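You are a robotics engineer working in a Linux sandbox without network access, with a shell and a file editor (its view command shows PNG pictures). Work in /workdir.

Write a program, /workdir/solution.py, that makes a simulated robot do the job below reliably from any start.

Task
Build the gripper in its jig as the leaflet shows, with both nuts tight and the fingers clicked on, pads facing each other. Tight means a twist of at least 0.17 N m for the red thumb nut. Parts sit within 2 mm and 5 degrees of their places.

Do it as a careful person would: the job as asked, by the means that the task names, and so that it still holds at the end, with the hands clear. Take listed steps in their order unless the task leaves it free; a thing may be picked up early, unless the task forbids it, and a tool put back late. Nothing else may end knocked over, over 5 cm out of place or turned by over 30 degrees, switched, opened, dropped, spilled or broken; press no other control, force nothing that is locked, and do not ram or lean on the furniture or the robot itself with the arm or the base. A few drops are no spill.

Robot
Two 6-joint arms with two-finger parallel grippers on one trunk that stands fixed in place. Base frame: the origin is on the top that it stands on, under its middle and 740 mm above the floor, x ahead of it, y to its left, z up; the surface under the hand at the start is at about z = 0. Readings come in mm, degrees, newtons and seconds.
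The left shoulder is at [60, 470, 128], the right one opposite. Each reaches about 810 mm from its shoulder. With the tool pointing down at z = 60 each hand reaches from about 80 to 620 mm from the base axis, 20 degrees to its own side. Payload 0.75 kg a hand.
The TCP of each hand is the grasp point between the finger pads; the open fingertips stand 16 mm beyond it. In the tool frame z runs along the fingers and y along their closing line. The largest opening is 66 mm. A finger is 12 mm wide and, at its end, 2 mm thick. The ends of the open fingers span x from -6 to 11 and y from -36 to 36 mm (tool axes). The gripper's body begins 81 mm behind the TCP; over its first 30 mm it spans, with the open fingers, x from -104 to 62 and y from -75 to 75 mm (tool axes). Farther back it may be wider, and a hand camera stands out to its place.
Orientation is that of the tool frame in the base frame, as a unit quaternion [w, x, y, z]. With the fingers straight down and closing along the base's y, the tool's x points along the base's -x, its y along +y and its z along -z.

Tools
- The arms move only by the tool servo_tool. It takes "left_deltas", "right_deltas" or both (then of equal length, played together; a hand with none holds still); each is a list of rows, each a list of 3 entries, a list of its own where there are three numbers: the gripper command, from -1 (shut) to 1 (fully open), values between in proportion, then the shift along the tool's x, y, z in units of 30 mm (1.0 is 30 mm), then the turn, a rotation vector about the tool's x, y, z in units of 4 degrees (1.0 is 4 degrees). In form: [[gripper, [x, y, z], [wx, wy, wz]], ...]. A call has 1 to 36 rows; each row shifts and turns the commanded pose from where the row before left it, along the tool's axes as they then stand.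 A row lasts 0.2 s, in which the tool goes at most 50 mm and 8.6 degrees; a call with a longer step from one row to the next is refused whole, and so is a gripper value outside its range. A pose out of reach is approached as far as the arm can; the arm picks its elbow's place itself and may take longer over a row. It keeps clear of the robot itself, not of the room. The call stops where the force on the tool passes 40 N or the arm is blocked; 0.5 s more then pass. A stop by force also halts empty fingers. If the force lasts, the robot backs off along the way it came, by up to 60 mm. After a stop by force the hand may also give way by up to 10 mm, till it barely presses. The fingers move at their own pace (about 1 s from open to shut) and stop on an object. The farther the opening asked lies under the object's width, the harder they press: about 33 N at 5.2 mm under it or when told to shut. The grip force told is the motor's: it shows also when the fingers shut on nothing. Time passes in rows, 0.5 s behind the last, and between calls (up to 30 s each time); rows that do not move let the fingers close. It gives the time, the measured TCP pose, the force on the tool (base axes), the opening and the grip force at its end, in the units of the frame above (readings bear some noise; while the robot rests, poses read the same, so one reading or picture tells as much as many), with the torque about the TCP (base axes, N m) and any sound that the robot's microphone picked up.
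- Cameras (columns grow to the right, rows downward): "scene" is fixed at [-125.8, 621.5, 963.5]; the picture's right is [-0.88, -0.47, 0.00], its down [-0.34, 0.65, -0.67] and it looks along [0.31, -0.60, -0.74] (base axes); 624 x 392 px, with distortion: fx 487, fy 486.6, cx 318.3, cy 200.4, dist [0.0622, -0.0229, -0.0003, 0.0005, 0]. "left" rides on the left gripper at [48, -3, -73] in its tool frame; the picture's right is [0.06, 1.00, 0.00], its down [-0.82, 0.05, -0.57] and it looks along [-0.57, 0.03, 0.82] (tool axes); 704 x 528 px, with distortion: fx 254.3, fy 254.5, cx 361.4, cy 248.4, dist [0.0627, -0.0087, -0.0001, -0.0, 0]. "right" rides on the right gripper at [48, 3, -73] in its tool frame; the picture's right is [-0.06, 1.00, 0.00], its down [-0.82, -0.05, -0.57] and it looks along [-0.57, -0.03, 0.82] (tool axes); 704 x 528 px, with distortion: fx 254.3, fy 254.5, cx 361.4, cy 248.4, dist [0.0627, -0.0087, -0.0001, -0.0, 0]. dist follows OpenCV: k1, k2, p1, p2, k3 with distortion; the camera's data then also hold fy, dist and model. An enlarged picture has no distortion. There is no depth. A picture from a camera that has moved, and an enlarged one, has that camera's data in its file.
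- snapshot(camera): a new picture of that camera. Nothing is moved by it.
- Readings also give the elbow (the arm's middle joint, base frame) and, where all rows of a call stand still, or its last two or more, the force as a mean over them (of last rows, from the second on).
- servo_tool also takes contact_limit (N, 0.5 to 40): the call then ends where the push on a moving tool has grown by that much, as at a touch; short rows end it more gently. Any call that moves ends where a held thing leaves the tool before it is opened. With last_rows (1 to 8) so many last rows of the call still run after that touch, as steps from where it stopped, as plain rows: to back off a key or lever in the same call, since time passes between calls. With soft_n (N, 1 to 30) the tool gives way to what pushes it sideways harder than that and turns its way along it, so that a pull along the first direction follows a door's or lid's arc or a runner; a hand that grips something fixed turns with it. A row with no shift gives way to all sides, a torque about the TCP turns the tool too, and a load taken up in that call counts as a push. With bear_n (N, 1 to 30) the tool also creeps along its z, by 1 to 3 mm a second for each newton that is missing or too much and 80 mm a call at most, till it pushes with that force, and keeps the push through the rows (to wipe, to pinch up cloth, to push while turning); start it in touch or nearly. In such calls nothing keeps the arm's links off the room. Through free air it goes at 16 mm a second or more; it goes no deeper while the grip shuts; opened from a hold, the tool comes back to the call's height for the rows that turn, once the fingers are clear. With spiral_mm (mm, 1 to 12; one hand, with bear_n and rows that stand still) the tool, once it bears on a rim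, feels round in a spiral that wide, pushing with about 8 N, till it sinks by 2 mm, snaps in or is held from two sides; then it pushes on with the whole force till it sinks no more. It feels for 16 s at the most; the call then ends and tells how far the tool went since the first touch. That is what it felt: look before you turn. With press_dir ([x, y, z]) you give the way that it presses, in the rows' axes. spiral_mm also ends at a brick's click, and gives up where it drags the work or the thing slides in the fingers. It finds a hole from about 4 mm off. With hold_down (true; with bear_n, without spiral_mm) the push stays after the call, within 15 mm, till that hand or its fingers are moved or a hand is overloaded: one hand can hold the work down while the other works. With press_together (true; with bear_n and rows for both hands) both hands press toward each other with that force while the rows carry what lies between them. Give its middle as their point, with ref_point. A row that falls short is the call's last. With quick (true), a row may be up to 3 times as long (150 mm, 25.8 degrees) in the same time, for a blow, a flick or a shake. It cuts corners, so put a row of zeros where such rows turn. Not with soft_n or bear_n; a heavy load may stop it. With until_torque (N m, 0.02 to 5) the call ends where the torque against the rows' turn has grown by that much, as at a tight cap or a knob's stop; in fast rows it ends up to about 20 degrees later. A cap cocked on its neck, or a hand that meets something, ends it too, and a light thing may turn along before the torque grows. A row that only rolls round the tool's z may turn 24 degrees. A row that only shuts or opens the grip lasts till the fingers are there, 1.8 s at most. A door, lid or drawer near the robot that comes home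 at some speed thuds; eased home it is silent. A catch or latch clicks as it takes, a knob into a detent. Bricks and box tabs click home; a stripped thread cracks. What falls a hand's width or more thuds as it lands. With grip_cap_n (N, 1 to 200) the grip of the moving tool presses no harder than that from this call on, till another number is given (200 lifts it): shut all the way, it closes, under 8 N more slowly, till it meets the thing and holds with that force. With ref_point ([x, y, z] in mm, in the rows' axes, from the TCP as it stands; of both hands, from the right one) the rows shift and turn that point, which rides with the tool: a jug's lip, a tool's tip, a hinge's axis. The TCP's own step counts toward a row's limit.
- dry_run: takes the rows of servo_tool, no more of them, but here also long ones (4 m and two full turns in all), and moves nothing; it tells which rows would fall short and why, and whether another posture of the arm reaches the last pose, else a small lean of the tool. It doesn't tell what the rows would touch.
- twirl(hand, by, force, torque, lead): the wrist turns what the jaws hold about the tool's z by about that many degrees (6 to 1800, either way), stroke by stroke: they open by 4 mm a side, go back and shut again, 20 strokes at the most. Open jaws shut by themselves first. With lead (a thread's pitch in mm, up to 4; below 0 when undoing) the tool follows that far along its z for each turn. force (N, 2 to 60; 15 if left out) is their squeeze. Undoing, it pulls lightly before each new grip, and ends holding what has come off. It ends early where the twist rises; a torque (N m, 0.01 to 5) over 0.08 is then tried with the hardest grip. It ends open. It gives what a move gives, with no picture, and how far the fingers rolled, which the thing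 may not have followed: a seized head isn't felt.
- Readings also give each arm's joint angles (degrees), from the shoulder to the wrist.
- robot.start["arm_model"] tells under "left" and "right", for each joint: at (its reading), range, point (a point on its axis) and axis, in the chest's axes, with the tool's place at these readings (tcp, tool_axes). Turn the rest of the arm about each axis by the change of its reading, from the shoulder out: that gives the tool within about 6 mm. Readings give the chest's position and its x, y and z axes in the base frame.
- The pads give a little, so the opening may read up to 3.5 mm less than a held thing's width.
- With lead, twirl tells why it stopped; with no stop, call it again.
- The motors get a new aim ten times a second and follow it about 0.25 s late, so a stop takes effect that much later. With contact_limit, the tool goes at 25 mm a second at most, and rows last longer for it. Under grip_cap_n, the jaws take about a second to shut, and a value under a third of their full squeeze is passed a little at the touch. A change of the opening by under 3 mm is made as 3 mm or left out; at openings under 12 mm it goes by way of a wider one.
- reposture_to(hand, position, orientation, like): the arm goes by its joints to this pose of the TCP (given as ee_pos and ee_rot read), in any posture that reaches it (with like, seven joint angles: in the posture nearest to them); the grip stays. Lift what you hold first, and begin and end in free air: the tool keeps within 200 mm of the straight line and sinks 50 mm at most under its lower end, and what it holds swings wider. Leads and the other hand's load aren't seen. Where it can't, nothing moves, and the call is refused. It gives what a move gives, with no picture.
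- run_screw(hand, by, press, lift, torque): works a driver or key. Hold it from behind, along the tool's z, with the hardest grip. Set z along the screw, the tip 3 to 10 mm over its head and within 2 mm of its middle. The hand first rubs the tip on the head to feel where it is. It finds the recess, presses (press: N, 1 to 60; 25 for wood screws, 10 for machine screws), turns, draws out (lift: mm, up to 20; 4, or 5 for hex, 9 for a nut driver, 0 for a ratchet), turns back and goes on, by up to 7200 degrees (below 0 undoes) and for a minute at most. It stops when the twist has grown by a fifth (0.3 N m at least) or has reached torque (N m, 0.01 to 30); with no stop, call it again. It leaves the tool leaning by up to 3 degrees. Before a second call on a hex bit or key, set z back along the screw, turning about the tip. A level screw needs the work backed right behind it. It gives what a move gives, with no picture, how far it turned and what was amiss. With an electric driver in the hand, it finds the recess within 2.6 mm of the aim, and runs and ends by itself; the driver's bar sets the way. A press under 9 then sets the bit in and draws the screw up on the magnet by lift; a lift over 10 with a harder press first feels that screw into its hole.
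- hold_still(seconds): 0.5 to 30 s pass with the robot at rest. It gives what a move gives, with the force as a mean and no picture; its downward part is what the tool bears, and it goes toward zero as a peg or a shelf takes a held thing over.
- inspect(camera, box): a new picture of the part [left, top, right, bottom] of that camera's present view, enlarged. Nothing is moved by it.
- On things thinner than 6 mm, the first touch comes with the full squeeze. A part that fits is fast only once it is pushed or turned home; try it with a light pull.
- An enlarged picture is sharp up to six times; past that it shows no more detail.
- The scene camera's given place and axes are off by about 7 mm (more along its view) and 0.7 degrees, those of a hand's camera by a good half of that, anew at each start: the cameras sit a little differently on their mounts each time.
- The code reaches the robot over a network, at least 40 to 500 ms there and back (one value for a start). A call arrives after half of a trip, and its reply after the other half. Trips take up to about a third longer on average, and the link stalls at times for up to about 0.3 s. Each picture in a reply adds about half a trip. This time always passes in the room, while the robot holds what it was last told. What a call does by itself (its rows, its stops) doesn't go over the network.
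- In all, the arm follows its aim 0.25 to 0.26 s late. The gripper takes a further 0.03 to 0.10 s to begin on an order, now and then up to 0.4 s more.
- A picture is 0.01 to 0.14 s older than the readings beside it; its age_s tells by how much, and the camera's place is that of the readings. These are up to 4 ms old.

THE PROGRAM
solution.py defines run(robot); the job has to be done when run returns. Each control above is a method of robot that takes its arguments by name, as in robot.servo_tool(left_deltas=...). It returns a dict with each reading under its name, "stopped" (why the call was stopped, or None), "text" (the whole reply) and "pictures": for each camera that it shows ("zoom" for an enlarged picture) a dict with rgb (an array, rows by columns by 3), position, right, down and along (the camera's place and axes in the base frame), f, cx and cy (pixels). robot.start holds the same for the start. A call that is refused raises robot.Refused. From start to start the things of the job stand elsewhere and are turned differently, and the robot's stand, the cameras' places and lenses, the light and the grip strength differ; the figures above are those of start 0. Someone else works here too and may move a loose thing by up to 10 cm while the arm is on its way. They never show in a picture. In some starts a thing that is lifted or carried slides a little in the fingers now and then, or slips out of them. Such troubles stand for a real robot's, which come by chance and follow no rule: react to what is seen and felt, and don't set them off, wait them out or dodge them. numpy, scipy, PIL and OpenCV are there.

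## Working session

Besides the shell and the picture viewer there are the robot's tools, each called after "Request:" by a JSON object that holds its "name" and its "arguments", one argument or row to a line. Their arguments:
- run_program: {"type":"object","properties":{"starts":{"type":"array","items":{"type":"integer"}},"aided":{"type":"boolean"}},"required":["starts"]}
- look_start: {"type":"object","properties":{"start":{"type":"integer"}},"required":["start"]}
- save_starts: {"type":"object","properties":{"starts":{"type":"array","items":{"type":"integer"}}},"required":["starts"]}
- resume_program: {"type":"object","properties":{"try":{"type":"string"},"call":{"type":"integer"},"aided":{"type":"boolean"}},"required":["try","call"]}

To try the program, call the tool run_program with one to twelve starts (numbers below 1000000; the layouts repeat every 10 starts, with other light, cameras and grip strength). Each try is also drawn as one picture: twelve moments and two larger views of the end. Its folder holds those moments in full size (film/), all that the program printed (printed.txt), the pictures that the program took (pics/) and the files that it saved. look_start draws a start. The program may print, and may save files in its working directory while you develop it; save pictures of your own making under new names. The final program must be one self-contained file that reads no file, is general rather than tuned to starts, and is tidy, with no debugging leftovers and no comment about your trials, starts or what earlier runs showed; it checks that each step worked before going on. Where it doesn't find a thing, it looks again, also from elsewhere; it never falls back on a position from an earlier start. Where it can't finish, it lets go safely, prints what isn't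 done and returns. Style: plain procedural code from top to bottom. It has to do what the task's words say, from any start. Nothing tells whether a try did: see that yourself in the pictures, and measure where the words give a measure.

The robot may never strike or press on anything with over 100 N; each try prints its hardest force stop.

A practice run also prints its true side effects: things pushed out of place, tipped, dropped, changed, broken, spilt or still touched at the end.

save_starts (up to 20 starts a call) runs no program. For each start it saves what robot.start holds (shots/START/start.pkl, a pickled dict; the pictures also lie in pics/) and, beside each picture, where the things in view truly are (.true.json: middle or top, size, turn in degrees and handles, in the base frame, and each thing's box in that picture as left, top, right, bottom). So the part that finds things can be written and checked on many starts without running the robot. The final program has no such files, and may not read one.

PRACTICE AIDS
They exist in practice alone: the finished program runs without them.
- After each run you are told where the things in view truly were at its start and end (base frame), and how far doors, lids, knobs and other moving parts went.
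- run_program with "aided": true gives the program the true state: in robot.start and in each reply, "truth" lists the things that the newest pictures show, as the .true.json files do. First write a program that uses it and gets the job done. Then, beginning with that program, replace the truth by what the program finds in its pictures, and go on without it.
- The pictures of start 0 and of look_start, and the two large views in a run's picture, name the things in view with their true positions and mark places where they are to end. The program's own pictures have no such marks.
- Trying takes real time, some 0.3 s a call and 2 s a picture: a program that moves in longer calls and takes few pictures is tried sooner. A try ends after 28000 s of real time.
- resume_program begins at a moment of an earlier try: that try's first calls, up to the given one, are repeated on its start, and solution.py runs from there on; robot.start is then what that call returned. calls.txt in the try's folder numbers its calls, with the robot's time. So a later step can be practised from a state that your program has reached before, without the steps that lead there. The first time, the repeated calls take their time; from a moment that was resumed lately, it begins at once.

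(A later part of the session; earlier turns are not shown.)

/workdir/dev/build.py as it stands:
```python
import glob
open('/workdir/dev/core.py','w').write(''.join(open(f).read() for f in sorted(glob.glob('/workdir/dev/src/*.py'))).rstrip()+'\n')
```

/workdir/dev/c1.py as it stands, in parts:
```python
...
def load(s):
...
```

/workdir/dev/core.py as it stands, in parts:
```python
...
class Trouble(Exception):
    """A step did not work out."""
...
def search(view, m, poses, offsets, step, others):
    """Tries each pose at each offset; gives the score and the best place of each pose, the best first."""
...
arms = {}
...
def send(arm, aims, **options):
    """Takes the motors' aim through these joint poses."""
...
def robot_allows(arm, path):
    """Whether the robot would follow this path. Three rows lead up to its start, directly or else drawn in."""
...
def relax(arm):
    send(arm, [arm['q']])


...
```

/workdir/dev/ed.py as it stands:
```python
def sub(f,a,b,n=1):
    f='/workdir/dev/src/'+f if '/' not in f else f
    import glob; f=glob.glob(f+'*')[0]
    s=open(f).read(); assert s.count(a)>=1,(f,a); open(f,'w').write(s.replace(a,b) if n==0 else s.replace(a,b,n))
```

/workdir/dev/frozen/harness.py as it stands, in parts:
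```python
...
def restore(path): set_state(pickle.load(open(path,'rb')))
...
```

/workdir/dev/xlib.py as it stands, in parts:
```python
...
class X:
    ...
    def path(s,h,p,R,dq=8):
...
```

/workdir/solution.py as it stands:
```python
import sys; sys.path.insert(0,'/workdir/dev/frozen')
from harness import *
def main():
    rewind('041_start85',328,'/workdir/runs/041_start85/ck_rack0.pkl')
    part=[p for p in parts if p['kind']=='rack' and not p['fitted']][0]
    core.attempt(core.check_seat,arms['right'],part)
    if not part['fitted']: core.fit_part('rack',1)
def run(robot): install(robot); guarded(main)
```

```bash
cd /workdir; cut -c1-210 runs/045_start85/out.txt
```

```text
329 0s anchor -> q 0.75 fix [-0.1, 0.1, -0.1, -0.1, -0.1, -0.2] 
334 660s    dry: right hand would fall short: row 1, 2, 3, 4, 5, 6, 7, 8, 9, 10, 11, 12, 13, 14 (row 1: joint 6 at its end (1 is at the shoulder); short by 11.0 mm and 6.0 degrees; another posture of the arm re
335 660s    dry: right hand would fall short: row 1, 2, 3, 4, 5, 6, 7, 8, 9, 10, 11, 12, 13, 14 (row 1: joint 6 at its end (1 is at the shoulder); short by 114.0 mm and 62.0 degrees; another posture of the arm 
336 660s    dry: right hand would fall short: row 1, 2, 3, 4, 5, 6, 7, 8, 9, 10, 11, 12, 13, 14, 15, 16, 17 (row 1: joint 6 at its end (1 is at the shoulder); short by 11.0 mm and 6.0 degrees; another posture o
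337 660s    dry: right hand would fall short: row 1, 2, 3, 4, 5, 6, 7, 8, 9, 10, 11, 12, 13, 14, 15, 16, 17 (row 1: joint 6 at its end (1 is at the shoulder); short by 114.0 mm and 62.0 degrees; another posture
338 660s    dry: right hand would fall short: row 1, 2, 3, 4, 5, 6, 7, 8, 9, 10, 11, 12, 13, 14, 15, 16, 17, 18, 19 (row 1: joint 6 at its end (1 is at the shoulder); short by 11.0 mm and 6.0 degrees; another p
339 660s    dry: right hand would fall short: row 1, 2, 3, 4, 5, 6, 7, 8, 9, 10, 11, 12, 13, 14, 15, 16, 17, 18, 19 (row 1: joint 6 at its end (1 is at the shoulder); short by 114.0 mm and 62.0 degrees; another
340 660s    dry: right hand would fall short: row 1, 2, 3, 4, 5, 6, 7, 8, 9, 10, 11, 12, 13, 14, 15, 16, 17, 18, 19, 20 (row 1: joint 6 at its end (1 is at the shoulder); short by 11.0 mm and 6.0 degrees; anoth
341 660s    dry: right hand would fall short: row 1, 2, 3, 4, 5, 6, 7, 8, 9, 10, 11, 12, 13, 14, 15, 16, 17, 18, 19, 20 (row 1: joint 6 at its end (1 is at the shoulder); short by 114.0 mm and 62.0 degrees; ano
342 660s    dry: right hand would fall short: row 1, 2, 3, 4, 5, 6, 7, 8, 9, 10, 11, 12, 13, 14, 15, 16, 17, 18, 19, 20, 21, 22 (row 1: joint 6 at its end (1 is at the shoulder); short by 11.0 mm and 6.0 degree
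343 660s    dry: right hand would fall short: row 1, 2, 3, 4, 5, 6, 7, 8, 9, 10, 11, 12, 13, 14, 15, 16, 17, 18, 19, 20, 21, 22 (row 1: joint 6 at its end (1 is at the shoulder); short by 114.0 mm and 62.0 degr
344 660s    dry: right hand would fall short: row 1, 2, 3, 4, 5, 6, 7, 8, 9, 10, 11, 12, 13, 14, 15, 16, 17, 18 (row 1: joint 6 at its end (1 is at the shoulder); short by 11.0 mm and 6.0 degrees; another postu
345 660s    dry: right hand would fall short: row 1, 2, 3, 4, 5, 6, 7, 8, 9, 10, 11, 12, 13, 14, 15, 16, 17, 18 (row 1: joint 6 at its end (1 is at the shoulder); short by 114.0 mm and 62.0 degrees; another pos
346 660s    dry: right hand would fall short: row 1, 2, 3, 4, 5, 6, 7, 8, 9, 10, 11, 12, 13, 14, 15, 16, 17, 18, 19, 20 (row 1: joint 6 at its end (1 is at the shoulder); short by 11.0 mm and 6.0 degrees; anoth
347 660s    dry: right hand would fall short: row 1, 2, 3, 4, 5, 6, 7, 8, 9, 10, 11, 12, 13, 14, 15, 16, 17, 18, 19, 20 (row 1: joint 6 at its end (1 is at the shoulder); short by 114.0 mm and 62.0 degrees; ano
348 660s    dry: right hand would fall short: row 1, 2, 3, 4, 5, 6, 7, 8, 9, 10, 11, 12, 13, 14, 15, 16, 17, 18, 19, 20, 21 (row 1: joint 6 at its end (1 is at the shoulder); short by 11.0 mm and 6.0 degrees; a
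349 660s    dry: right hand would fall short: row 1, 2, 3, 4, 5, 6, 7, 8, 9, 10, 11, 12, 13, 14, 15, 16, 17, 18, 19, 20, 21 (row 1: joint 6 at its end (1 is at the shoulder); short by 114.0 mm and 62.0 degrees;
350 660s    dry: right hand would fall short: row 1, 2, 3, 4, 5, 6, 7, 8, 9, 10, 11, 12, 13, 14, 15, 16, 17, 18 (row 1: joint 6 at its end (1 is at the shoulder); short by 11.0 mm and 6.0 degrees; another postu
351 660s    dry: right hand would fall short: row 1, 2, 3, 4, 5, 6, 7, 8, 9, 10, 11, 12, 13, 14, 15, 16, 17, 18 (row 1: joint 6 at its end (1 is at the shoulder); short by 114.0 mm and 62.0 degrees; another pos
352 660s    dry: right hand would fall short: row 1, 2, 3, 4, 5, 6, 7, 8, 9, 10, 11, 12, 13, 14, 15, 16, 17, 18, 19, 20 (row 1: joint 6 at its end (1 is at the shoulder); short by 11.0 mm and 6.0 degrees; anoth
353 660s    dry: right hand would fall short: row 1, 2, 3, 4, 5, 6, 7, 8, 9, 10, 11, 12, 13, 14, 15, 16, 17, 18, 19, 20 (row 1: joint 6 at its end (1 is at the shoulder); short by 114.0 mm and 62.0 degrees; ano
354 660s    dry: right hand would fall short: row 1, 2, 3, 4, 5, 6, 7, 8, 9, 10, 11, 12, 13, 14, 15, 16, 17, 18, 19, 20 (row 1: joint 6 at its end (1 is at the shoulder); short by 11.0 mm and 6.0 degrees; anoth
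355 660s    dry: right hand would fall short: row 1, 2, 3, 4, 5, 6, 7, 8, 9, 10, 11, 12, 13, 14, 15, 16, 17, 18, 19, 20 (row 1: joint 6 at its end (1 is at the shoulder); short by 114.0 mm and 62.0 degrees; ano
356 660s    dry: right hand would fall short: row 1, 2, 3, 4, 5, 6, 7, 8, 9, 10, 11, 12, 13, 14, 15, 16, 17, 18, 19 (row 1: joint 6 at its end (1 is at the shoulder); short by 11.0 mm and 6.0 degrees; another p
357 660s    dry: right hand would fall short: row 1, 2, 3, 4, 5, 6, 7, 8, 9, 10, 11, 12, 13, 14, 15, 16, 17, 18, 19 (row 1: joint 6 at its end (1 is at the shoulder); short by 114.0 mm and 62.0 degrees; another
358 660s    dry: right hand would fall short: row 1, 2, 3, 4, 5, 6, 7, 8, 9, 10, 11, 12, 13, 14, 15, 16, 17, 18, 19, 20 (row 1: joint 6 at its end (1 is at the shoulder); short by 11.0 mm and 6.0 degrees; anoth
359 660s    dry: right hand would fall short: row 1, 2, 3, 4, 5, 6, 7, 8, 9, 10, 11, 12, 13, 14, 15, 16, 17, 18, 19, 20 (row 1: joint 6 at its end (1 is at the shoulder); short by 114.0 mm and 62.0 degrees; ano
360 660s    dry: right hand would fall short: row 1, 2, 3, 4, 5, 6, 7, 8, 9, 10, 11, 12, 13, 14 (row 1: joint 6 at its end (1 is at the shoulder); short by 11.0 mm and 6.0 degrees; another posture of the arm re
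361 660s    dry: right hand would fall short: row 1, 2, 3, 4, 5, 6, 7, 8, 9, 10, 11, 12, 13, 14 (row 1: joint 6 at its end (1 is at the shoulder); short by 114.0 mm and 62.0 degrees; another posture of the arm 
362 660s    dry: right hand would fall short: row 1, 2, 3, 4, 5, 6, 7, 8, 9, 10, 11, 12, 13, 14, 15, 16, 17 (row 1: joint 6 at its end (1 is at the shoulder); short by 11.0 mm and 6.0 degrees; another posture o
363 660s    dry: right hand would fall short: row 1, 2, 3, 4, 5, 6, 7, 8, 9, 10, 11, 12, 13, 14, 15, 16, 17 (row 1: joint 6 at its end (1 is at the shoulder); short by 114.0 mm and 62.0 degrees; another posture
364 660s    dry: right hand would fall short: row 1, 2, 3, 4, 5, 6, 7, 8, 9, 10, 11, 12, 13, 14, 15, 16, 17, 18, 19 (row 1: joint 6 at its end (1 is at the shoulder); short by 11.0 mm and 6.0 degrees; another p
365 660s    dry: right hand would fall short: row 1, 2, 3, 4, 5, 6, 7, 8, 9, 10, 11, 12, 13, 14, 15, 16, 17, 18, 19 (row 1: joint 6 at its end (1 is at the shoulder); short by 114.0 mm and 62.0 degrees; another
366 660s    dry: right hand would fall short: row 1, 2, 3, 4, 5, 6, 7, 8, 9, 10, 11, 12, 13, 14, 15, 16, 17, 18, 19, 20 (row 1: joint 6 at its end (1 is at the shoulder); short by 11.0 mm and 6.0 degrees; anoth
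367 660s    dry: right hand would fall short: row 1, 2, 3, 4, 5, 6, 7, 8, 9, 10, 11, 12, 13, 14, 15, 16, 17, 18, 19, 20 (row 1: joint 6 at its end (1 is at the shoulder); short by 114.0 mm and 62.0 degrees; ano
368 660s    dry: right hand would fall short: row 1, 2, 3, 4, 5, 6, 7, 8, 9, 10, 11, 12, 13, 14, 15, 16, 17, 18, 19, 20, 21, 22 (row 1: joint 6 at its end (1 is at the shoulder); short by 11.0 mm and 6.0 degree
369 660s    dry: right hand would fall short: row 1, 2, 3, 4, 5, 6, 7, 8, 9, 10, 11, 12, 13, 14, 15, 16, 17, 18, 19, 20, 21, 22 (row 1: joint 6 at its end (1 is at the shoulder); short by 114.0 mm and 62.0 degr
370 660s    dry: right hand would fall short: row 1, 2, 3, 4, 5, 6, 7, 8, 9, 10, 11, 12, 13, 14, 15, 16, 17, 18 (row 1: joint 6 at its end (1 is at the shoulder); short by 11.0 mm and 6.0 degrees; another postu
371 660s    dry: right hand would fall short: row 1, 2, 3, 4, 5, 6, 7, 8, 9, 10, 11, 12, 13, 14, 15, 16, 17, 18 (row 1: joint 6 at its end (1 is at the shoulder); short by 114.0 mm and 62.0 degrees; another pos
372 660s    dry: right hand would fall short: row 1, 2, 3, 4, 5, 6, 7, 8, 9, 10, 11, 12, 13, 14, 15, 16, 17, 18, 19, 20 (row 1: joint 6 at its end (1 is at the shoulder); short by 11.0 mm and 6.0 degrees; anoth
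373 660s    dry: right hand would fall short: row 1, 2, 3, 4, 5, 6, 7, 8, 9, 10, 11, 12, 13, 14, 15, 16, 17, 18, 19, 20 (row 1: joint 6 at its end (1 is at the shoulder); short by 114.0 mm and 62.0 degrees; ano
374 660s    dry: right hand would fall short: row 1, 2, 3, 4, 5, 6, 7, 8, 9, 10, 11, 12, 13, 14, 15, 16, 17, 18, 19, 20, 21 (row 1: joint 6 at its end (1 is at the shoulder); short by 11.0 mm and 6.0 degrees; a
375 660s    dry: right hand would fall short: row 1, 2, 3, 4, 5, 6, 7, 8, 9, 10, 11, 12, 13, 14, 15, 16, 17, 18, 19, 20, 21 (row 1: joint 6 at its end (1 is at the shoulder); short by 114.0 mm and 62.0 degrees;
376 660s    dry: right hand would fall short: row 1, 2, 3, 4, 5, 6, 7, 8, 9, 10, 11, 12, 13, 14, 15, 16, 17, 18 (row 1: joint 6 at its end (1 is at the shoulder); short by 11.0 mm and 6.0 degrees; another postu
377 660s    dry: right hand would fall short: row 1, 2, 3, 4, 5, 6, 7, 8, 9, 10, 11, 12, 13, 14, 15, 16, 17, 18 (row 1: joint 6 at its end (1 is at the shoulder); short by 114.0 mm and 62.0 degrees; another pos
378 660s    dry: right hand would fall short: row 1, 2, 3, 4, 5, 6, 7, 8, 9, 10, 11, 12, 13, 14, 15, 16, 17, 18, 19, 20 (row 1: joint 6 at its end (1 is at the shoulder); short by 11.0 mm and 6.0 degrees; anoth
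379 660s    dry: right hand would fall short: row 1, 2, 3, 4, 5, 6, 7, 8, 9, 10, 11, 12, 13, 14, 15, 16, 17, 18, 19, 20 (row 1: joint 6 at its end (1 is at the shoulder); short by 114.0 mm and 62.0 degrees; ano
380 660s    dry: right hand would fall short: row 1, 2, 3, 4, 5, 6, 7, 8, 9, 10, 11, 12, 13, 14, 15, 16, 17, 18, 19, 20 (row 1: joint 6 at its end (1 is at the shoulder); short by 11.0 mm and 6.0 degrees; anoth
381 660s    dry: right hand would fall short: row 1, 2, 3, 4, 5, 6, 7, 8, 9, 10, 11, 12, 13, 14, 15, 16, 17, 18, 19, 20 (row 1: joint 6 at its end (1 is at the shoulder); short by 114.0 mm and 62.0 degrees; ano
382 660s    dry: right hand would fall short: row 1, 2, 3, 4, 5, 6, 7, 8, 9, 10, 11, 12, 13, 14, 15, 16, 17, 18, 19 (row 1: joint 6 at its end (1 is at the shoulder); short by 11.0 mm and 6.0 degrees; another p
383 660s    dry: right hand would fall short: row 1, 2, 3, 4, 5, 6, 7, 8, 9, 10, 11, 12, 13, 14, 15, 16, 17, 18, 19 (row 1: joint 6 at its end (1 is at the shoulder); short by 114.0 mm and 62.0 degrees; another
384 660s    dry: right hand would fall short: row 1, 2, 3, 4, 5, 6, 7, 8, 9, 10, 11, 12, 13, 14, 15, 16, 17, 18, 19, 20 (row 1: joint 6 at its end (1 is at the shoulder); short by 11.0 mm and 6.0 degrees; anoth
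385 660s    dry: right hand would fall short: row 1, 2, 3, 4, 5, 6, 7, 8, 9, 10, 11, 12, 13, 14, 15, 16, 17, 18, 19, 20 (row 1: joint 6 at its end (1 is at the shoulder); short by 114.0 mm and 62.0 degrees; ano
386 660s    dry: right hand would fall short: row 1, 2, 3, 4, 5, 6, 7, 8, 9, 10, 11, 12 (row 1: joint 6 at its end (1 is at the shoulder); short by 11.0 mm and 6.0 degrees; another posture of the arm reaches th
387 660s    dry: right hand would fall short: row 1, 2, 3, 4, 5, 6, 7, 8, 9, 10, 11, 12 (row 1: joint 6 at its end (1 is at the shoulder); short by 114.0 mm and 62.0 degrees; another posture of the arm reaches 
388 660s    dry: right hand would fall short: row 1, 2, 3, 4, 5, 6, 7, 8, 9, 10, 11, 12, 13 (row 1: joint 6 at its end (1 is at the shoulder); short by 11.0 mm and 6.0 degrees; another posture of the arm reache
389 660s    dry: right hand would fall short: row 1, 2, 3, 4, 5, 6, 7, 8, 9, 10, 11, 12, 13 (row 1: joint 6 at its end (1 is at the shoulder); short by 114.0 mm and 62.0 degrees; another posture of the arm reac
390 660s    dry: right hand would fall short: row 1, 2, 3, 4, 5, 6, 7, 8, 9, 10, 11, 12, 13, 14 (row 1: joint 6 at its end (1 is at the shoulder); short by 11.0 mm and 6.0 degrees; another posture of the arm re
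391 660s    dry: right hand would fall short: row 1, 2, 3, 4, 5, 6, 7, 8, 9, 10, 11, 12, 13, 14 (row 1: joint 6 at its end (1 is at the shoulder); short by 114.0 mm and 62.0 degrees; another posture of the arm 
392 660s    dry: right hand would fall short: row 1, 2, 3, 4, 5, 6, 7, 8, 9, 10, 11, 12, 13, 14, 15 (row 1: joint 6 at its end (1 is at the shoulder); short by 11.0 mm and 6.0 degrees; another posture of the ar
393 660s    dry: right hand would fall short: row 1, 2, 3, 4, 5, 6, 7, 8, 9, 10, 11, 12, 13, 14, 15 (row 1: joint 6 at its end (1 is at the shoulder); short by 114.0 mm and 62.0 degrees; another posture of the 
394 660s    dry: right hand would fall short: row 1, 2, 3, 4, 5, 6, 7, 8, 9, 10, 11, 12, 13, 14, 15, 16, 17, 18 (row 1: joint 6 at its end (1 is at the shoulder); short by 11.0 mm and 6.0 degrees; another postu
395 660s    dry: right hand would fall short: row 1, 2, 3, 4, 5, 6, 7, 8, 9, 10, 11, 12, 13, 14, 15, 16, 17, 18 (row 1: joint 6 at its end (1 is at the shoulder); short by 114.0 mm and 62.0 degrees; another pos
396 660s    dry: right hand would fall short: row 1, 2, 3, 4, 5, 6, 7, 8, 9, 10, 11, 12, 13, 14 (row 1: joint 6 at its end (1 is at the shoulder); short by 11.0 mm and 6.0 degrees; another posture of the arm re
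397 660s    dry: right hand would fall short: row 1, 2, 3, 4, 5, 6, 7, 8, 9, 10, 11, 12, 13, 14 (row 1: joint 6 at its end (1 is at the shoulder); short by 114.0 mm and 62.0 degrees; another posture of the arm 
398 660s    dry: right hand would fall short: row 1, 2, 3, 4, 5, 6, 7, 8, 9, 10, 11, 12, 13, 14, 15, 16 (row 1: joint 6 at its end (1 is at the shoulder); short by 11.0 mm and 6.0 degrees; another posture of th
399 660s    dry: right hand would fall short: row 1, 2, 3, 4, 5, 6, 7, 8, 9, 10, 11, 12, 13, 14, 15, 16 (row 1: joint 6 at its end (1 is at the shoulder); short by 114.0 mm and 62.0 degrees; another posture of 
400 660s    dry: right hand would fall short: row 1, 2, 3, 4, 5, 6, 7, 8, 9, 10, 11, 12, 13, 14, 15, 16, 17 (row 1: joint 6 at its end (1 is at the shoulder); short by 11.0 mm and 6.0 degrees; another posture o
401 660s    dry: right hand would fall short: row 1, 2, 3, 4, 5, 6, 7, 8, 9, 10, 11, 12, 13, 14, 15, 16, 17 (row 1: joint 6 at its end (1 is at the shoulder); short by 114.0 mm and 62.0 degrees; another posture
402 660s    dry: right hand would fall short: row 1, 2, 3, 4, 5, 6, 7, 8, 9, 10, 11, 12, 13, 14 (row 1: joint 6 at its end (1 is at the shoulder); short by 11.0 mm and 6.0 degrees; another posture of the arm re
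403 660s    dry: right hand would fall short: row 1, 2, 3, 4, 5, 6, 7, 8, 9, 10, 11, 12, 13, 14 (row 1: joint 6 at its end (1 is at the shoulder); short by 114.0 mm and 62.0 degrees; another posture of the arm 
404 660s    dry: right hand would fall short: row 1, 2, 3, 4, 5, 6, 7, 8, 9, 10, 11, 12, 13, 14, 15, 16 (row 1: joint 6 at its end (1 is at the shoulder); short by 11.0 mm and 6.0 degrees; another posture of th
< truncated lines 74-3828 >
... 11, 12, 13, 14, 15, 16, 17, 18, 19, 20, 21, 22, 23, 24, 25, 26 (row 1: joint 6 at its end (1 is at the shoulder); short by 11
3993 1812s      dry: right hand would fall short: row 1, 2, 3, 4, 5, 6, 7, 8, 9, 10, 11, 12, 13, 14, 15, 16, 17, 18, 19, 20, 21, 22, 23, 24, 25, 26, 27 (row 1: joint 6 at its end (1 is at the shoulder); short b
3994 1812s      dry: right hand would fall short: row 1, 2, 3, 4, 5, 6, 7, 8, 9, 10, 11, 12, 13, 14, 15, 16, 17, 18, 19, 20, 21, 22, 23, 24, 25, 26, 27 (row 1: joint 6 at its end (1 is at the shoulder); short b
3995 1812s      dry: right hand would fall short: row 1, 2, 3, 4, 5, 6, 7, 8, 9, 10, 11, 12, 13, 14, 15, 16, 17, 18, 19, 20, 21, 22, 23 (row 1: joint 6 at its end (1 is at the shoulder); short by 11.0 mm and 6.
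3996 1812s      dry: right hand would fall short: row 1, 2, 3, 4, 5, 6, 7, 8, 9, 10, 11, 12, 13, 14, 15, 16, 17, 18, 19, 20, 21, 22, 23 (row 1: joint 6 at its end (1 is at the shoulder); short by 114.0 mm and 6
3997 1812s      dry: right hand would fall short: row 1, 2, 3, 4, 5, 6, 7, 8, 9, 10, 11, 12, 13, 14, 15, 16, 17, 18, 19, 20, 21, 22, 23, 24, 25 (row 1: joint 6 at its end (1 is at the shoulder); short by 11.0 m
3998 1812s      dry: right hand would fall short: row 1, 2, 3, 4, 5, 6, 7, 8, 9, 10, 11, 12, 13, 14, 15, 16, 17, 18, 19, 20, 21, 22, 23, 24, 25 (row 1: joint 6 at its end (1 is at the shoulder); short by 114.0 
3999 1812s      dry: right hand would fall short: row 1, 2, 3, 4, 5, 6, 7, 8, 9, 10, 11, 12, 13, 14, 15, 16, 17, 18, 19, 20, 21, 22, 23, 24, 25, 26 (row 1: joint 6 at its end (1 is at the shoulder); short by 11
4000 1812s      dry: right hand would fall short: row 1, 2, 3, 4, 5, 6, 7, 8, 9, 10, 11, 12, 13, 14, 15, 16, 17, 18, 19, 20, 21, 22, 23, 24, 25, 26 (row 1: joint 6 at its end (1 is at the shoulder); short by 11
4001 1812s      dry: right hand would fall short: row 1, 2, 3, 4, 5, 6, 7, 8, 9, 10, 11, 12, 13, 14, 15, 16, 17, 18, 19, 20, 21, 22, 23, 24, 25, 26, 27, 28, 29, 30 (row 1: joint 6 at its end (1 is at the should
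4002 1812s      dry: right hand would fall short: row 1, 2, 3, 4, 5, 6, 7, 8, 9, 10, 11, 12, 13, 14, 15, 16, 17, 18, 19, 20, 21, 22, 23, 24, 25, 26, 27, 28, 29, 30 (row 1: joint 6 at its end (1 is at the should
4003 1812s      dry: right hand would fall short: row 1, 2, 3, 4, 5, 6, 7, 8, 9, 10, 11, 12, 13, 14, 15, 16, 17, 18, 19, 20, 21, 22, 23, 24, 25, 26, 27, 28, 29, 30, 31, 32 (row 1: joint 6 at its end (1 is at th
4004 1812s      dry: right hand would fall short: row 1, 2, 3, 4, 5, 6, 7, 8, 9, 10, 11, 12, 13, 14, 15, 16, 17, 18, 19, 20, 21, 22, 23, 24, 25, 26, 27, 28, 29, 30, 31 (row 1: joint 6 at its end (1 is at the sh
4004 1812s   pick TROUBLE no clear way for the hand
4004 1812s  PRINT Trying again: no clear way for the hand
4004 1812s  recover 
4004 1812s  recover 
4004 1812s  plan -> none cpu 8
4004 1812s  plan -> none 
4004 1812s  plan -> none cpu 6
4004 1812s  plan -> none cpu 8
4004 1812s  plan -> none cpu 13
4004 1812s  plan -> none cpu 12
4004 1812s  plan -> none cpu 17
4004 1812s  plan -> nut right grip [-2.0, 0.0, 5.8, 0.0, 156.0, 0.0] w 22.0 c 1.7 lean 24/24 last False to [216.0, -148.0, 0.0, 0.0, 0.0, 150.0] 
4004 1812s  pick 
4005 1812s      dry: right hand would fall short: row 1, 2, 3, 4, 5, 6, 7, 8, 9, 10, 11, 12, 13, 14, 15, 16, 17, 18, 19 (row 1: joint 6 at its end (1 is at the shoulder); short by 11.0 mm and 6.0 degrees; anoth
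4006 1812s      dry: right hand would fall short: row 1, 2, 3, 4, 5, 6, 7, 8, 9, 10, 11, 12, 13, 14, 15, 16, 17, 18, 19 (row 1: joint 6 at its end (1 is at the shoulder); short by 114.0 mm and 62.0 degrees; ano
4007 1812s      dry: right hand would fall short: row 1, 2, 3, 4, 5, 6, 7, 8, 9, 10, 11, 12, 13, 14, 15, 16, 17, 18, 19 (row 1: joint 6 at its end (1 is at the shoulder); short by 11.0 mm and 6.0 degrees; anoth
4008 1812s      dry: right hand would fall short: row 1, 2, 3, 4, 5, 6, 7, 8, 9, 10, 11, 12, 13, 14, 15, 16, 17, 18, 19 (row 1: joint 6 at its end (1 is at the shoulder); short by 114.0 mm and 62.0 degrees; ano
4009 1812s      dry: right hand would fall short: row 1, 2, 3, 4, 5, 6, 7, 8, 9, 10, 11, 12, 13, 14, 15, 16, 17, 18, 19, 20, 21, 22 (row 1: joint 6 at its end (1 is at the shoulder); short by 11.0 mm and 6.0 de
4010 1812s      dry: right hand would fall short: row 1, 2, 3, 4, 5, 6, 7, 8, 9, 10, 11, 12, 13, 14, 15, 16, 17, 18, 19, 20, 21, 22 (row 1: joint 6 at its end (1 is at the shoulder); short by 114.0 mm and 62.0 
4011 1812s      dry: right hand would fall short: row 1, 2, 3, 4, 5, 6, 7, 8, 9, 10, 11, 12, 13, 14, 15, 16, 17, 18, 19, 20, 21, 22 (row 1: joint 6 at its end (1 is at the shoulder); short by 11.0 mm and 6.0 de
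4012 1812s      dry: right hand would fall short: row 1, 2, 3, 4, 5, 6, 7, 8, 9, 10, 11, 12, 13, 14, 15, 16, 17, 18, 19, 20, 21, 22 (row 1: joint 6 at its end (1 is at the shoulder); short by 114.0 mm and 62.0 
4013 1812s      dry: right hand would fall short: row 1, 2, 3, 4, 5, 6, 7, 8, 9, 10, 11, 12, 13, 14, 15, 16, 17, 18, 19, 20, 21, 22, 23, 24, 25 (row 1: joint 6 at its end (1 is at the shoulder); short by 11.0 m
4014 1812s      dry: right hand would fall short: row 1, 2, 3, 4, 5, 6, 7, 8, 9, 10, 11, 12, 13, 14, 15, 16, 17, 18, 19, 20, 21, 22, 23, 24, 25 (row 1: joint 6 at its end (1 is at the shoulder); short by 114.0 
4015 1812s      dry: right hand would fall short: row 1, 2, 3, 4, 5, 6, 7, 8, 9, 10, 11, 12, 13, 14, 15, 16, 17, 18, 19, 20, 21, 22, 23 (row 1: joint 6 at its end (1 is at the shoulder); short by 11.0 mm and 6.
4016 1812s      dry: right hand would fall short: row 1, 2, 3, 4, 5, 6, 7, 8, 9, 10, 11, 12, 13, 14, 15, 16, 17, 18, 19, 20, 21, 22, 23 (row 1: joint 6 at its end (1 is at the shoulder); short by 114.0 mm and 6
4017 1812s      dry: right hand would fall short: row 1, 2, 3, 4, 5, 6, 7, 8, 9, 10, 11, 12, 13, 14, 15, 16, 17, 18, 19, 20, 21, 22, 23, 24, 25, 26 (row 1: joint 6 at its end (1 is at the shoulder); short by 11
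4018 1812s      dry: right hand would fall short: row 1, 2, 3, 4, 5, 6, 7, 8, 9, 10, 11, 12, 13, 14, 15, 16, 17, 18, 19, 20, 21, 22, 23, 24, 25, 26 (row 1: joint 6 at its end (1 is at the shoulder); short by 11
4019 1812s      dry: right hand would fall short: row 1, 2, 3, 4, 5, 6, 7, 8, 9, 10, 11, 12, 13, 14, 15, 16, 17, 18, 19, 20, 21, 22, 23, 24, 25, 26, 27 (row 1: joint 6 at its end (1 is at the shoulder); short b
4020 1812s      dry: right hand would fall short: row 1, 2, 3, 4, 5, 6, 7, 8, 9, 10, 11, 12, 13, 14, 15, 16, 17, 18, 19, 20, 21, 22, 23, 24, 25, 26, 27 (row 1: joint 6 at its end (1 is at the shoulder); short b
4021 1812s      dry: right hand would fall short: row 1, 2, 3, 4, 5, 6, 7, 8, 9, 10, 11, 12, 13, 14, 15, 16, 17, 18, 19, 20, 21, 22, 23 (row 1: joint 6 at its end (1 is at the shoulder); short by 11.0 mm and 6.
4022 1812s      dry: right hand would fall short: row 1, 2, 3, 4, 5, 6, 7, 8, 9, 10, 11, 12, 13, 14, 15, 16, 17, 18, 19, 20, 21, 22, 23 (row 1: joint 6 at its end (1 is at the shoulder); short by 114.0 mm and 6
4023 1812s      dry: right hand would fall short: row 1, 2, 3, 4, 5, 6, 7, 8, 9, 10, 11, 12, 13, 14, 15, 16, 17, 18, 19, 20, 21, 22, 23, 24, 25 (row 1: joint 6 at its end (1 is at the shoulder); short by 11.0 m
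4024 1812s      dry: right hand would fall short: row 1, 2, 3, 4, 5, 6, 7, 8, 9, 10, 11, 12, 13, 14, 15, 16, 17, 18, 19, 20, 21, 22, 23, 24, 25 (row 1: joint 6 at its end (1 is at the shoulder); short by 114.0 
4025 1812s      dry: right hand would fall short: row 1, 2, 3, 4, 5, 6, 7, 8, 9, 10, 11, 12, 13, 14, 15, 16, 17, 18, 19, 20, 21, 22, 23, 24, 25, 26 (row 1: joint 6 at its end (1 is at the shoulder); short by 11
4026 1812s      dry: right hand would fall short: row 1, 2, 3, 4, 5, 6, 7, 8, 9, 10, 11, 12, 13, 14, 15, 16, 17, 18, 19, 20, 21, 22, 23, 24, 25, 26 (row 1: joint 6 at its end (1 is at the shoulder); short by 11
4027 1812s      dry: right hand would fall short: row 1, 2, 3, 4, 5, 6, 7, 8, 9, 10, 11, 12, 13, 14, 15, 16, 17, 18, 19, 20, 21, 22, 23, 24, 25, 26, 27, 28, 29, 30 (row 1: joint 6 at its end (1 is at the should
4028 1812s      dry: right hand would fall short: row 1, 2, 3, 4, 5, 6, 7, 8, 9, 10, 11, 12, 13, 14, 15, 16, 17, 18, 19, 20, 21, 22, 23, 24, 25, 26, 27, 28, 29, 30 (row 1: joint 6 at its end (1 is at the should
4029 1812s      dry: right hand would fall short: row 1, 2, 3, 4, 5, 6, 7, 8, 9, 10, 11, 12, 13, 14, 15, 16, 17, 18, 19, 20, 21, 22, 23, 24, 25, 26, 27, 28, 29, 30, 31, 32 (row 1: joint 6 at its end (1 is at th
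4030 1812s      dry: right hand would fall short: row 1, 2, 3, 4, 5, 6, 7, 8, 9, 10, 11, 12, 13, 14, 15, 16, 17, 18, 19, 20, 21, 22, 23, 24, 25, 26, 27, 28, 29, 30, 31 (row 1: joint 6 at its end (1 is at the sh
4031 1812s      dry: right hand would fall short: row 1, 2, 3, 4, 5, 6, 7, 8, 9, 10, 11, 12, 13, 14, 15, 16, 17, 18, 19 (row 1: joint 6 at its end (1 is at the shoulder); short by 11.0 mm and 6.0 degrees; anoth
4032 1812s      dry: right hand would fall short: row 1, 2, 3, 4, 5, 6, 7, 8, 9, 10, 11, 12, 13, 14, 15, 16, 17, 18, 19 (row 1: joint 6 at its end (1 is at the shoulder); short by 114.0 mm and 62.0 degrees; ano
4033 1812s      dry: right hand would fall short: row 1, 2, 3, 4, 5, 6, 7, 8, 9, 10, 11, 12, 13, 14, 15, 16, 17, 18, 19 (row 1: joint 6 at its end (1 is at the shoulder); short by 11.0 mm and 6.0 degrees; anoth
4034 1812s      dry: right hand would fall short: row 1, 2, 3, 4, 5, 6, 7, 8, 9, 10, 11, 12, 13, 14, 15, 16, 17, 18, 19 (row 1: joint 6 at its end (1 is at the shoulder); short by 114.0 mm and 62.0 degrees; ano
4035 1812s      dry: right hand would fall short: row 1, 2, 3, 4, 5, 6, 7, 8, 9, 10, 11, 12, 13, 14, 15, 16, 17, 18, 19, 20, 21, 22 (row 1: joint 6 at its end (1 is at the shoulder); short by 11.0 mm and 6.0 de
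4036 1812s      dry: right hand would fall short: row 1, 2, 3, 4, 5, 6, 7, 8, 9, 10, 11, 12, 13, 14, 15, 16, 17, 18, 19, 20, 21, 22 (row 1: joint 6 at its end (1 is at the shoulder); short by 114.0 mm and 62.0 
4037 1812s      dry: right hand would fall short: row 1, 2, 3, 4, 5, 6, 7, 8, 9, 10, 11, 12, 13, 14, 15, 16, 17, 18, 19, 20, 21, 22 (row 1: joint 6 at its end (1 is at the shoulder); short by 11.0 mm and 6.0 de
4038 1812s      dry: right hand would fall short: row 1, 2, 3, 4, 5, 6, 7, 8, 9, 10, 11, 12, 13, 14, 15, 16, 17, 18, 19, 20, 21, 22 (row 1: joint 6 at its end (1 is at the shoulder); short by 114.0 mm and 62.0 
4039 1812s      dry: right hand would fall short: row 1, 2, 3, 4, 5, 6, 7, 8, 9, 10, 11, 12, 13, 14, 15, 16, 17, 18, 19, 20, 21, 22, 23, 24, 25 (row 1: joint 6 at its end (1 is at the shoulder); short by 11.0 m
4040 1812s      dry: right hand would fall short: row 1, 2, 3, 4, 5, 6, 7, 8, 9, 10, 11, 12, 13, 14, 15, 16, 17, 18, 19, 20, 21, 22, 23, 24, 25 (row 1: joint 6 at its end (1 is at the shoulder); short by 114.0 
4041 1812s      dry: right hand would fall short: row 1, 2, 3, 4, 5, 6, 7, 8, 9, 10, 11, 12, 13, 14, 15, 16, 17, 18, 19, 20, 21, 22, 23 (row 1: joint 6 at its end (1 is at the shoulder); short by 11.0 mm and 6.
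4042 1812s      dry: right hand would fall short: row 1, 2, 3, 4, 5, 6, 7, 8, 9, 10, 11, 12, 13, 14, 15, 16, 17, 18, 19, 20, 21, 22, 23 (row 1: joint 6 at its end (1 is at the shoulder); short by 114.0 mm and 6
4043 1812s      dry: right hand would fall short: row 1, 2, 3, 4, 5, 6, 7, 8, 9, 10, 11, 12, 13, 14, 15, 16, 17, 18, 19, 20, 21, 22, 23, 24, 25, 26 (row 1: joint 6 at its end (1 is at the shoulder); short by 11
4044 1812s      dry: right hand would fall short: row 1, 2, 3, 4, 5, 6, 7, 8, 9, 10, 11, 12, 13, 14, 15, 16, 17, 18, 19, 20, 21, 22, 23, 24, 25, 26 (row 1: joint 6 at its end (1 is at the shoulder); short by 11
4045 1812s      dry: right hand would fall short: row 1, 2, 3, 4, 5, 6, 7, 8, 9, 10, 11, 12, 13, 14, 15, 16, 17, 18, 19, 20, 21, 22, 23, 24, 25, 26, 27 (row 1: joint 6 at its end (1 is at the shoulder); short b
4046 1812s      dry: right hand would fall short: row 1, 2, 3, 4, 5, 6, 7, 8, 9, 10, 11, 12, 13, 14, 15, 16, 17, 18, 19, 20, 21, 22, 23, 24, 25, 26, 27 (row 1: joint 6 at its end (1 is at the shoulder); short b
4047 1812s      dry: right hand would fall short: row 1, 2, 3, 4, 5, 6, 7, 8, 9, 10, 11, 12, 13, 14, 15, 16, 17, 18, 19, 20, 21, 22, 23 (row 1: joint 6 at its end (1 is at the shoulder); short by 11.0 mm and 6.
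4048 1812s      dry: right hand would fall short: row 1, 2, 3, 4, 5, 6, 7, 8, 9, 10, 11, 12, 13, 14, 15, 16, 17, 18, 19, 20, 21, 22, 23 (row 1: joint 6 at its end (1 is at the shoulder); short by 114.0 mm and 6
4049 1812s      dry: right hand would fall short: row 1, 2, 3, 4, 5, 6, 7, 8, 9, 10, 11, 12, 13, 14, 15, 16, 17, 18, 19, 20, 21, 22, 23, 24, 25 (row 1: joint 6 at its end (1 is at the shoulder); short by 11.0 m
4050 1812s      dry: right hand would fall short: row 1, 2, 3, 4, 5, 6, 7, 8, 9, 10, 11, 12, 13, 14, 15, 16, 17, 18, 19, 20, 21, 22, 23, 24, 25 (row 1: joint 6 at its end (1 is at the shoulder); short by 114.0 
4051 1812s      dry: right hand would fall short: row 1, 2, 3, 4, 5, 6, 7, 8, 9, 10, 11, 12, 13, 14, 15, 16, 17, 18, 19, 20, 21, 22, 23, 24, 25, 26 (row 1: joint 6 at its end (1 is at the shoulder); short by 11
4052 1812s      dry: right hand would fall short: row 1, 2, 3, 4, 5, 6, 7, 8, 9, 10, 11, 12, 13, 14, 15, 16, 17, 18, 19, 20, 21, 22, 23, 24, 25, 26 (row 1: joint 6 at its end (1 is at the shoulder); short by 11
4053 1812s      dry: right hand would fall short: row 1, 2, 3, 4, 5, 6, 7, 8, 9, 10, 11, 12, 13, 14, 15, 16, 17, 18, 19, 20, 21, 22, 23, 24, 25, 26, 27, 28, 29, 30 (row 1: joint 6 at its end (1 is at the should
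4054 1812s      dry: right hand would fall short: row 1, 2, 3, 4, 5, 6, 7, 8, 9, 10, 11, 12, 13, 14, 15, 16, 17, 18, 19, 20, 21, 22, 23, 24, 25, 26, 27, 28, 29, 30 (row 1: joint 6 at its end (1 is at the should
4055 1812s      dry: right hand would fall short: row 1, 2, 3, 4, 5, 6, 7, 8, 9, 10, 11, 12, 13, 14, 15, 16, 17, 18, 19, 20, 21, 22, 23, 24, 25, 26, 27, 28, 29, 30, 31, 32 (row 1: joint 6 at its end (1 is at th
4056 1812s      dry: right hand would fall short: row 1, 2, 3, 4, 5, 6, 7, 8, 9, 10, 11, 12, 13, 14, 15, 16, 17, 18, 19, 20, 21, 22, 23, 24, 25, 26, 27, 28, 29, 30, 31 (row 1: joint 6 at its end (1 is at the sh
4056 1812s   pick TROUBLE no clear way for the hand
4056 1812s  PRINT Trying again: no clear way for the hand
4056 1812s  recover 
4056 1812s  recover 
4056 1812s  fit_part TROUBLE the rack could not be fitted
4056 1812s Traceback (most recent call last):
  File "/workdir/dev/frozen/harness.py", line 110, in guarded
    try: f()
         ~^^
  File "solution.py", line 7, in main
    if not part['fitted']: core.fit_part('rack',1)
                           ~~~~~~~~~~~~~^^^^^^^^^^
  File "/workdir/dev/frozen/harness.py", line 42, in g
    try: r=f(*a,**k)
           ~^^^^^^^^
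  File "/workdir/dev/frozen/core.py", line 2066, in fit_part
    raise Trouble(f'the {kind} could not be fitted')
core.Trouble: the rack could not be fitted

4056 1812s END cpu 1308
```

```bash
cd /workdir; cp dev/solution_037.py solution.py; grep -v 'dry:' runs/045_start85/out.txt | cut -c1-200 | head -24; sed -n '326,336p' runs/045_start85/calls.txt | cut -c1-400; sed -n '1,3p' runs/045_start85/calls.txt | cut -c1-300; ls runs/045_start85/views | head; grep -m1 'dry:' runs/045_start85/out.txt
```

```text
329 0s anchor -> q 0.75 fix [-0.1, 0.1, -0.1, -0.1, -0.1, -0.2] 
908 861s anchor -> q 0.70 fix [-0.6, 0.7, 0.5, -0.4, -0.3, 0.1] 
912 870s anchor -> q 0.75 fix [-0.6, 0.5, 0.3, -0.2, -0.6, -0.0] 
913 870s PRINT Trying again: the rack does not sit right
913 870s recover 
915 878s recover 
2587 1480s seek -> none cpu 63
3216 1709s  find_askew -> 0.75 lean 94 est-truth [ 37.2 -35.5  39.9] yaw -91.0 tilt 0; 0.83 lean 118 est-truth [ 54.3 -61.5 -37.6] yaw -91.0 tilt 0 cpu 54
3219 1742s  find_askew -> 0.86 lean 94 est-truth [ -2.8 -76.8 -38.3] yaw -91.0 tilt 0; 0.76 lean 114 est-truth [ 41.2 -45.6  -0.1] yaw -91.0 tilt 0 cpu 54
3222 1777s seek_askew -> rack [60.0, -74.0, 34.0] 0.64 lean 92 est-truth [  0.4 -75.8 -39.4] yaw -91.0 tilt 0 cpu 127
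3222 1777s  plan -> none cpu 8
3222 1777s  plan -> none 
3222 1777s  plan -> none cpu 5
3222 1777s  plan -> none cpu 7
3222 1777s  plan -> none cpu 10
3222 1777s  plan -> none cpu 12
3222 1777s  plan -> none cpu 16
3222 1777s  plan -> nut right grip [3.5, 0.0, 3.0, 180.0, 0.0, 0.0] w 22.0 c 1.7 lean 0/0 last False to [216.0, -148.0, 0.0, 0.0, 0.0, 120.0] cpu 5
3222 1777s  pick 
3276 1812s   pick TROUBLE no clear way for the hand
3276 1812s  PRINT Trying again: no clear way for the hand
3276 1812s  recover 
3276 1812s  recover 
3276 1812s  plan -> none cpu 6
326 645.0 s servo_tool
327 645.9 s inspect
328 648.0 s inspect
329 649.3 s inspect
330 650.6 s inspect
331 652.3 s dry_run
332 657.1 s servo_tool
333 659.8 s servo_tool
334 660.2 s dry_run
335 660.5 s dry_run
336 660.9 s dry_run
1 0.3 s dry_run
2 4.2 s servo_tool
3 4.5 s inspect
0329.pkl
0330.pkl
0908.pkl
0909.pkl
0912.pkl
0913.pkl
1542.pkl
2587.pkl
3216.pkl
3219.pkl
334 660s    dry: right hand would fall short: row 1, 2, 3, 4, 5, 6, 7, 8, 9, 10, 11, 12, 13, 14 (row 1: joint 6 at its end (1 is at the shoulder); short by 11.0 mm and 6.0 degrees; another posture of the arm reaches t
```

```bash
cd /workdir/dev; cat > t54.py <<'E'
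from harness import *
import glob
for run,ns in (('041_start85',(327,328,331)),('045_start85',[int(f[-8:-4]) for f in sorted(glob.glob('/workdir/runs/045_start85/views/*'))[:4]])):
    for n in ns:
        d=pickle.load(open('/workdir/runs/%s/views/%04d.pkl'%(run,n),'rb'))['state']
        for h,a in d['arms'].items(): print(run,n,h,'q',a['q'],'aim',a['aim'],a['busy'])
E
OPENBLAS_NUM_THREADS=1 python t54.py
```

```text
041_start85 327 left q [-22.43 -17.79 103.69   0.06  94.46   3.81] aim [-22.69 -17.82 103.61   0.76  94.58   3.22] False
041_start85 327 right q [85.16 34.33 62.36 -0.47 88.87 -2.82] aim [85.1  34.03 62.46 -0.31 88.84 -2.76] True
041_start85 328 left q [-22.43 -17.79 103.69   0.06  94.46   3.81] aim [-22.69 -17.82 103.61   0.76  94.58   3.22] False
041_start85 328 right q [85.17 34.31 62.35 -0.47 88.87 -2.82] aim [85.1  34.03 62.46 -0.31 88.84 -2.76] True
041_start85 331 left q [-22.43 -17.79 103.69   0.06  94.46   3.81] aim [-22.69 -17.82 103.61   0.76  94.58   3.22] False
041_start85 331 right q [87.39 36.91 52.   -1.11 92.82  1.79] aim [87.25 37.02 51.99 -0.86 92.84  1.64] True
045_start85 329 left q [-22.43 -17.79 103.69   0.06  94.46   3.81] aim [-22.69 -17.82 103.61   0.76  94.58   3.22] False
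045_start85 329 right q [ 73.15  16.31  89.84  -2.13  78.44 -84.65] aim [85.1  34.03 62.46 -0.31 88.84 -2.76] True
045_start85 330 left q [-22.43 -17.79 103.69   0.06  94.46   3.81] aim [-22.69 -17.82 103.61   0.76  94.58   3.22] False
045_start85 330 right q [ 73.17  16.31  89.85  -2.14  78.45 -84.64] aim [85.1  34.03 62.46 -0.31 88.84 -2.76] True
045_start85 908 left q [-85.6   36.56  52.14   1.41  92.02 -42.99] aim [-85.48  36.48  52.14   1.15  91.99 -43.1 ] True
045_start85 908 right q [  58.9    28.06   72.58   -1.82   85.17 -165.1 ] aim [ 74.66  15.77  86.3    1.1   82.34 -79.37] False
045_start85 909 left q [-85.61  36.58  52.05   1.41  92.08 -43.  ] aim [-85.48  36.48  52.14   1.15  91.99 -43.1 ] True
045_start85 909 right q [  58.9    28.06   72.58   -1.82   85.17 -165.1 ] aim [ 74.66  15.77  86.3    1.1   82.34 -79.37] False
```

```bash
cd /workdir/dev; python - <<'E'
from ed import sub
sub('g_', """        send(arm, [arm['q']])
        raise Trouble('the arm fell short')
""", """        relax(arm)
        arm['aim'] = arm['q']
        raise Trouble('the arm fell short')
""")
sub('j_handle', """def relax(arm):
    send(arm, [arm['q']])


""", "")
sub('g_', """def drive(arm, goals, pressing=False):""", """def relax(arm):
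    send(arm, [arm['q']])


def drive(arm, goals, pressing=False):""")
sub('g_', "margin)).all() and robot_allows(arm, path)", "margin)).all() and robot_allows(arm, path[1:])")
E
python build.py; awk 'length>120' core.py; python -m pyflakes core.py 2>&1 | head
cat > t55.py <<'E'
import glob,re,os,collections
Q=collections.defaultdict(list)
for d in sorted(glob.glob('/workdir/runs/03[3-8]_*')+glob.glob('/workdir/runs/041_*')):
    if not os.path.exists(d+'/out.txt'): continue
    ck='-'; seq=''
    for l in open(d+'/out.txt'):
        m=re.search(r'misfit -> (\w+) q ([\d.]+)',l)
        if m: Q[m[1]].append(float(m[2]))
        m=re.search(r'see_slide -> end (\d) UNSURE',l)
        if m: seq+=m[1]
        m=re.search(r'CHECKPOINT (\w+)',l)
        if m:
            if seq and m[1].startswith('rack'): print(os.path.basename(d),m[1],seq)
            seq=''
for k,v in Q.items(): print(k,len(v),sorted(v)[:8])
E
python t55.py; OPENBLAS_NUM_THREADS=1 python - <<'E'
from harness import *
class R:
    class Refused(Exception): pass
    texts=[]
    def dry_run(s,**k):
        t=s.texts.pop(0)
        if t is None: raise s.Refused()
        return dict(text=t)
restore('/workdir/runs/041_start87/ck_survey.pkl'); core.robot=R(); arm=arms['right']; arms['left']['busy']=False
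ok='right hand: every row is in reach'; sh=lambda r:'right hand would fall short: row %s (row 3: x)'%r
for texts in ([ok],[sh('3')],[sh('2, 3, 4'),ok],[sh('2, 3, 4'),sh('5')],[sh('7')],[None]):
    R.texts[:]=texts; print(texts,core.robot_allows(arm,np.array([arm['q']+1])),R.texts)
E
```

```text
python3.13: No module named pyflakes
035_start31 rack1 00
035_start36 rack1 00010
041_start85 rack1 1111
plate 30 [0.59, 0.83, 0.83, 0.84, 0.84, 0.85, 0.86, 0.86]
motor 30 [0.74, 0.83, 0.86, 0.87, 0.89, 0.9, 0.9, 0.9]
body 26 [0.9, 0.9, 0.9, 0.9, 0.9, 0.91, 0.91, 0.91]
pinion 25 [0.86, 0.86, 0.86, 0.86, 0.87, 0.87, 0.87, 0.88]
rack 50 [0.65, 0.85, 0.85, 0.88, 0.88, 0.88, 0.88, 0.89]
cover 23 [0.73, 0.73, 0.74, 0.75, 0.75, 0.76, 0.76, 0.76]
nut 88 [0.57, 0.64, 0.65, 0.66, 0.66, 0.67, 0.67, 0.7]
finger 77 [0.78, 0.82, 0.84, 0.85, 0.85, 0.85, 0.86, 0.86]
['right hand: every row is in reach'] True []
['right hand would fall short: row 3 (row 3: x)'] True []
['right hand would fall short: row 2, 3, 4 (row 3: x)', 'right hand: every row is in reach'] True []
['right hand would fall short: row 2, 3, 4 (row 3: x)', 'right hand would fall short: row 5 (row 3: x)'] False []
['right hand would fall short: row 7 (row 3: x)'] False []
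[None] False []
```

```bash
cd /workdir/dev; cp core.py ../solution.py; cp core.py solution_046.py; cp -r src src_046; cd ..; python -c "import solution; print(solution.run)"; grep -n 'open(\|pickle\|truth\|import os\|import sys' solution.py; wc -l solution.py
```

```text
<function run at 0x7fec267fdbc0>
2095 solution.py
```

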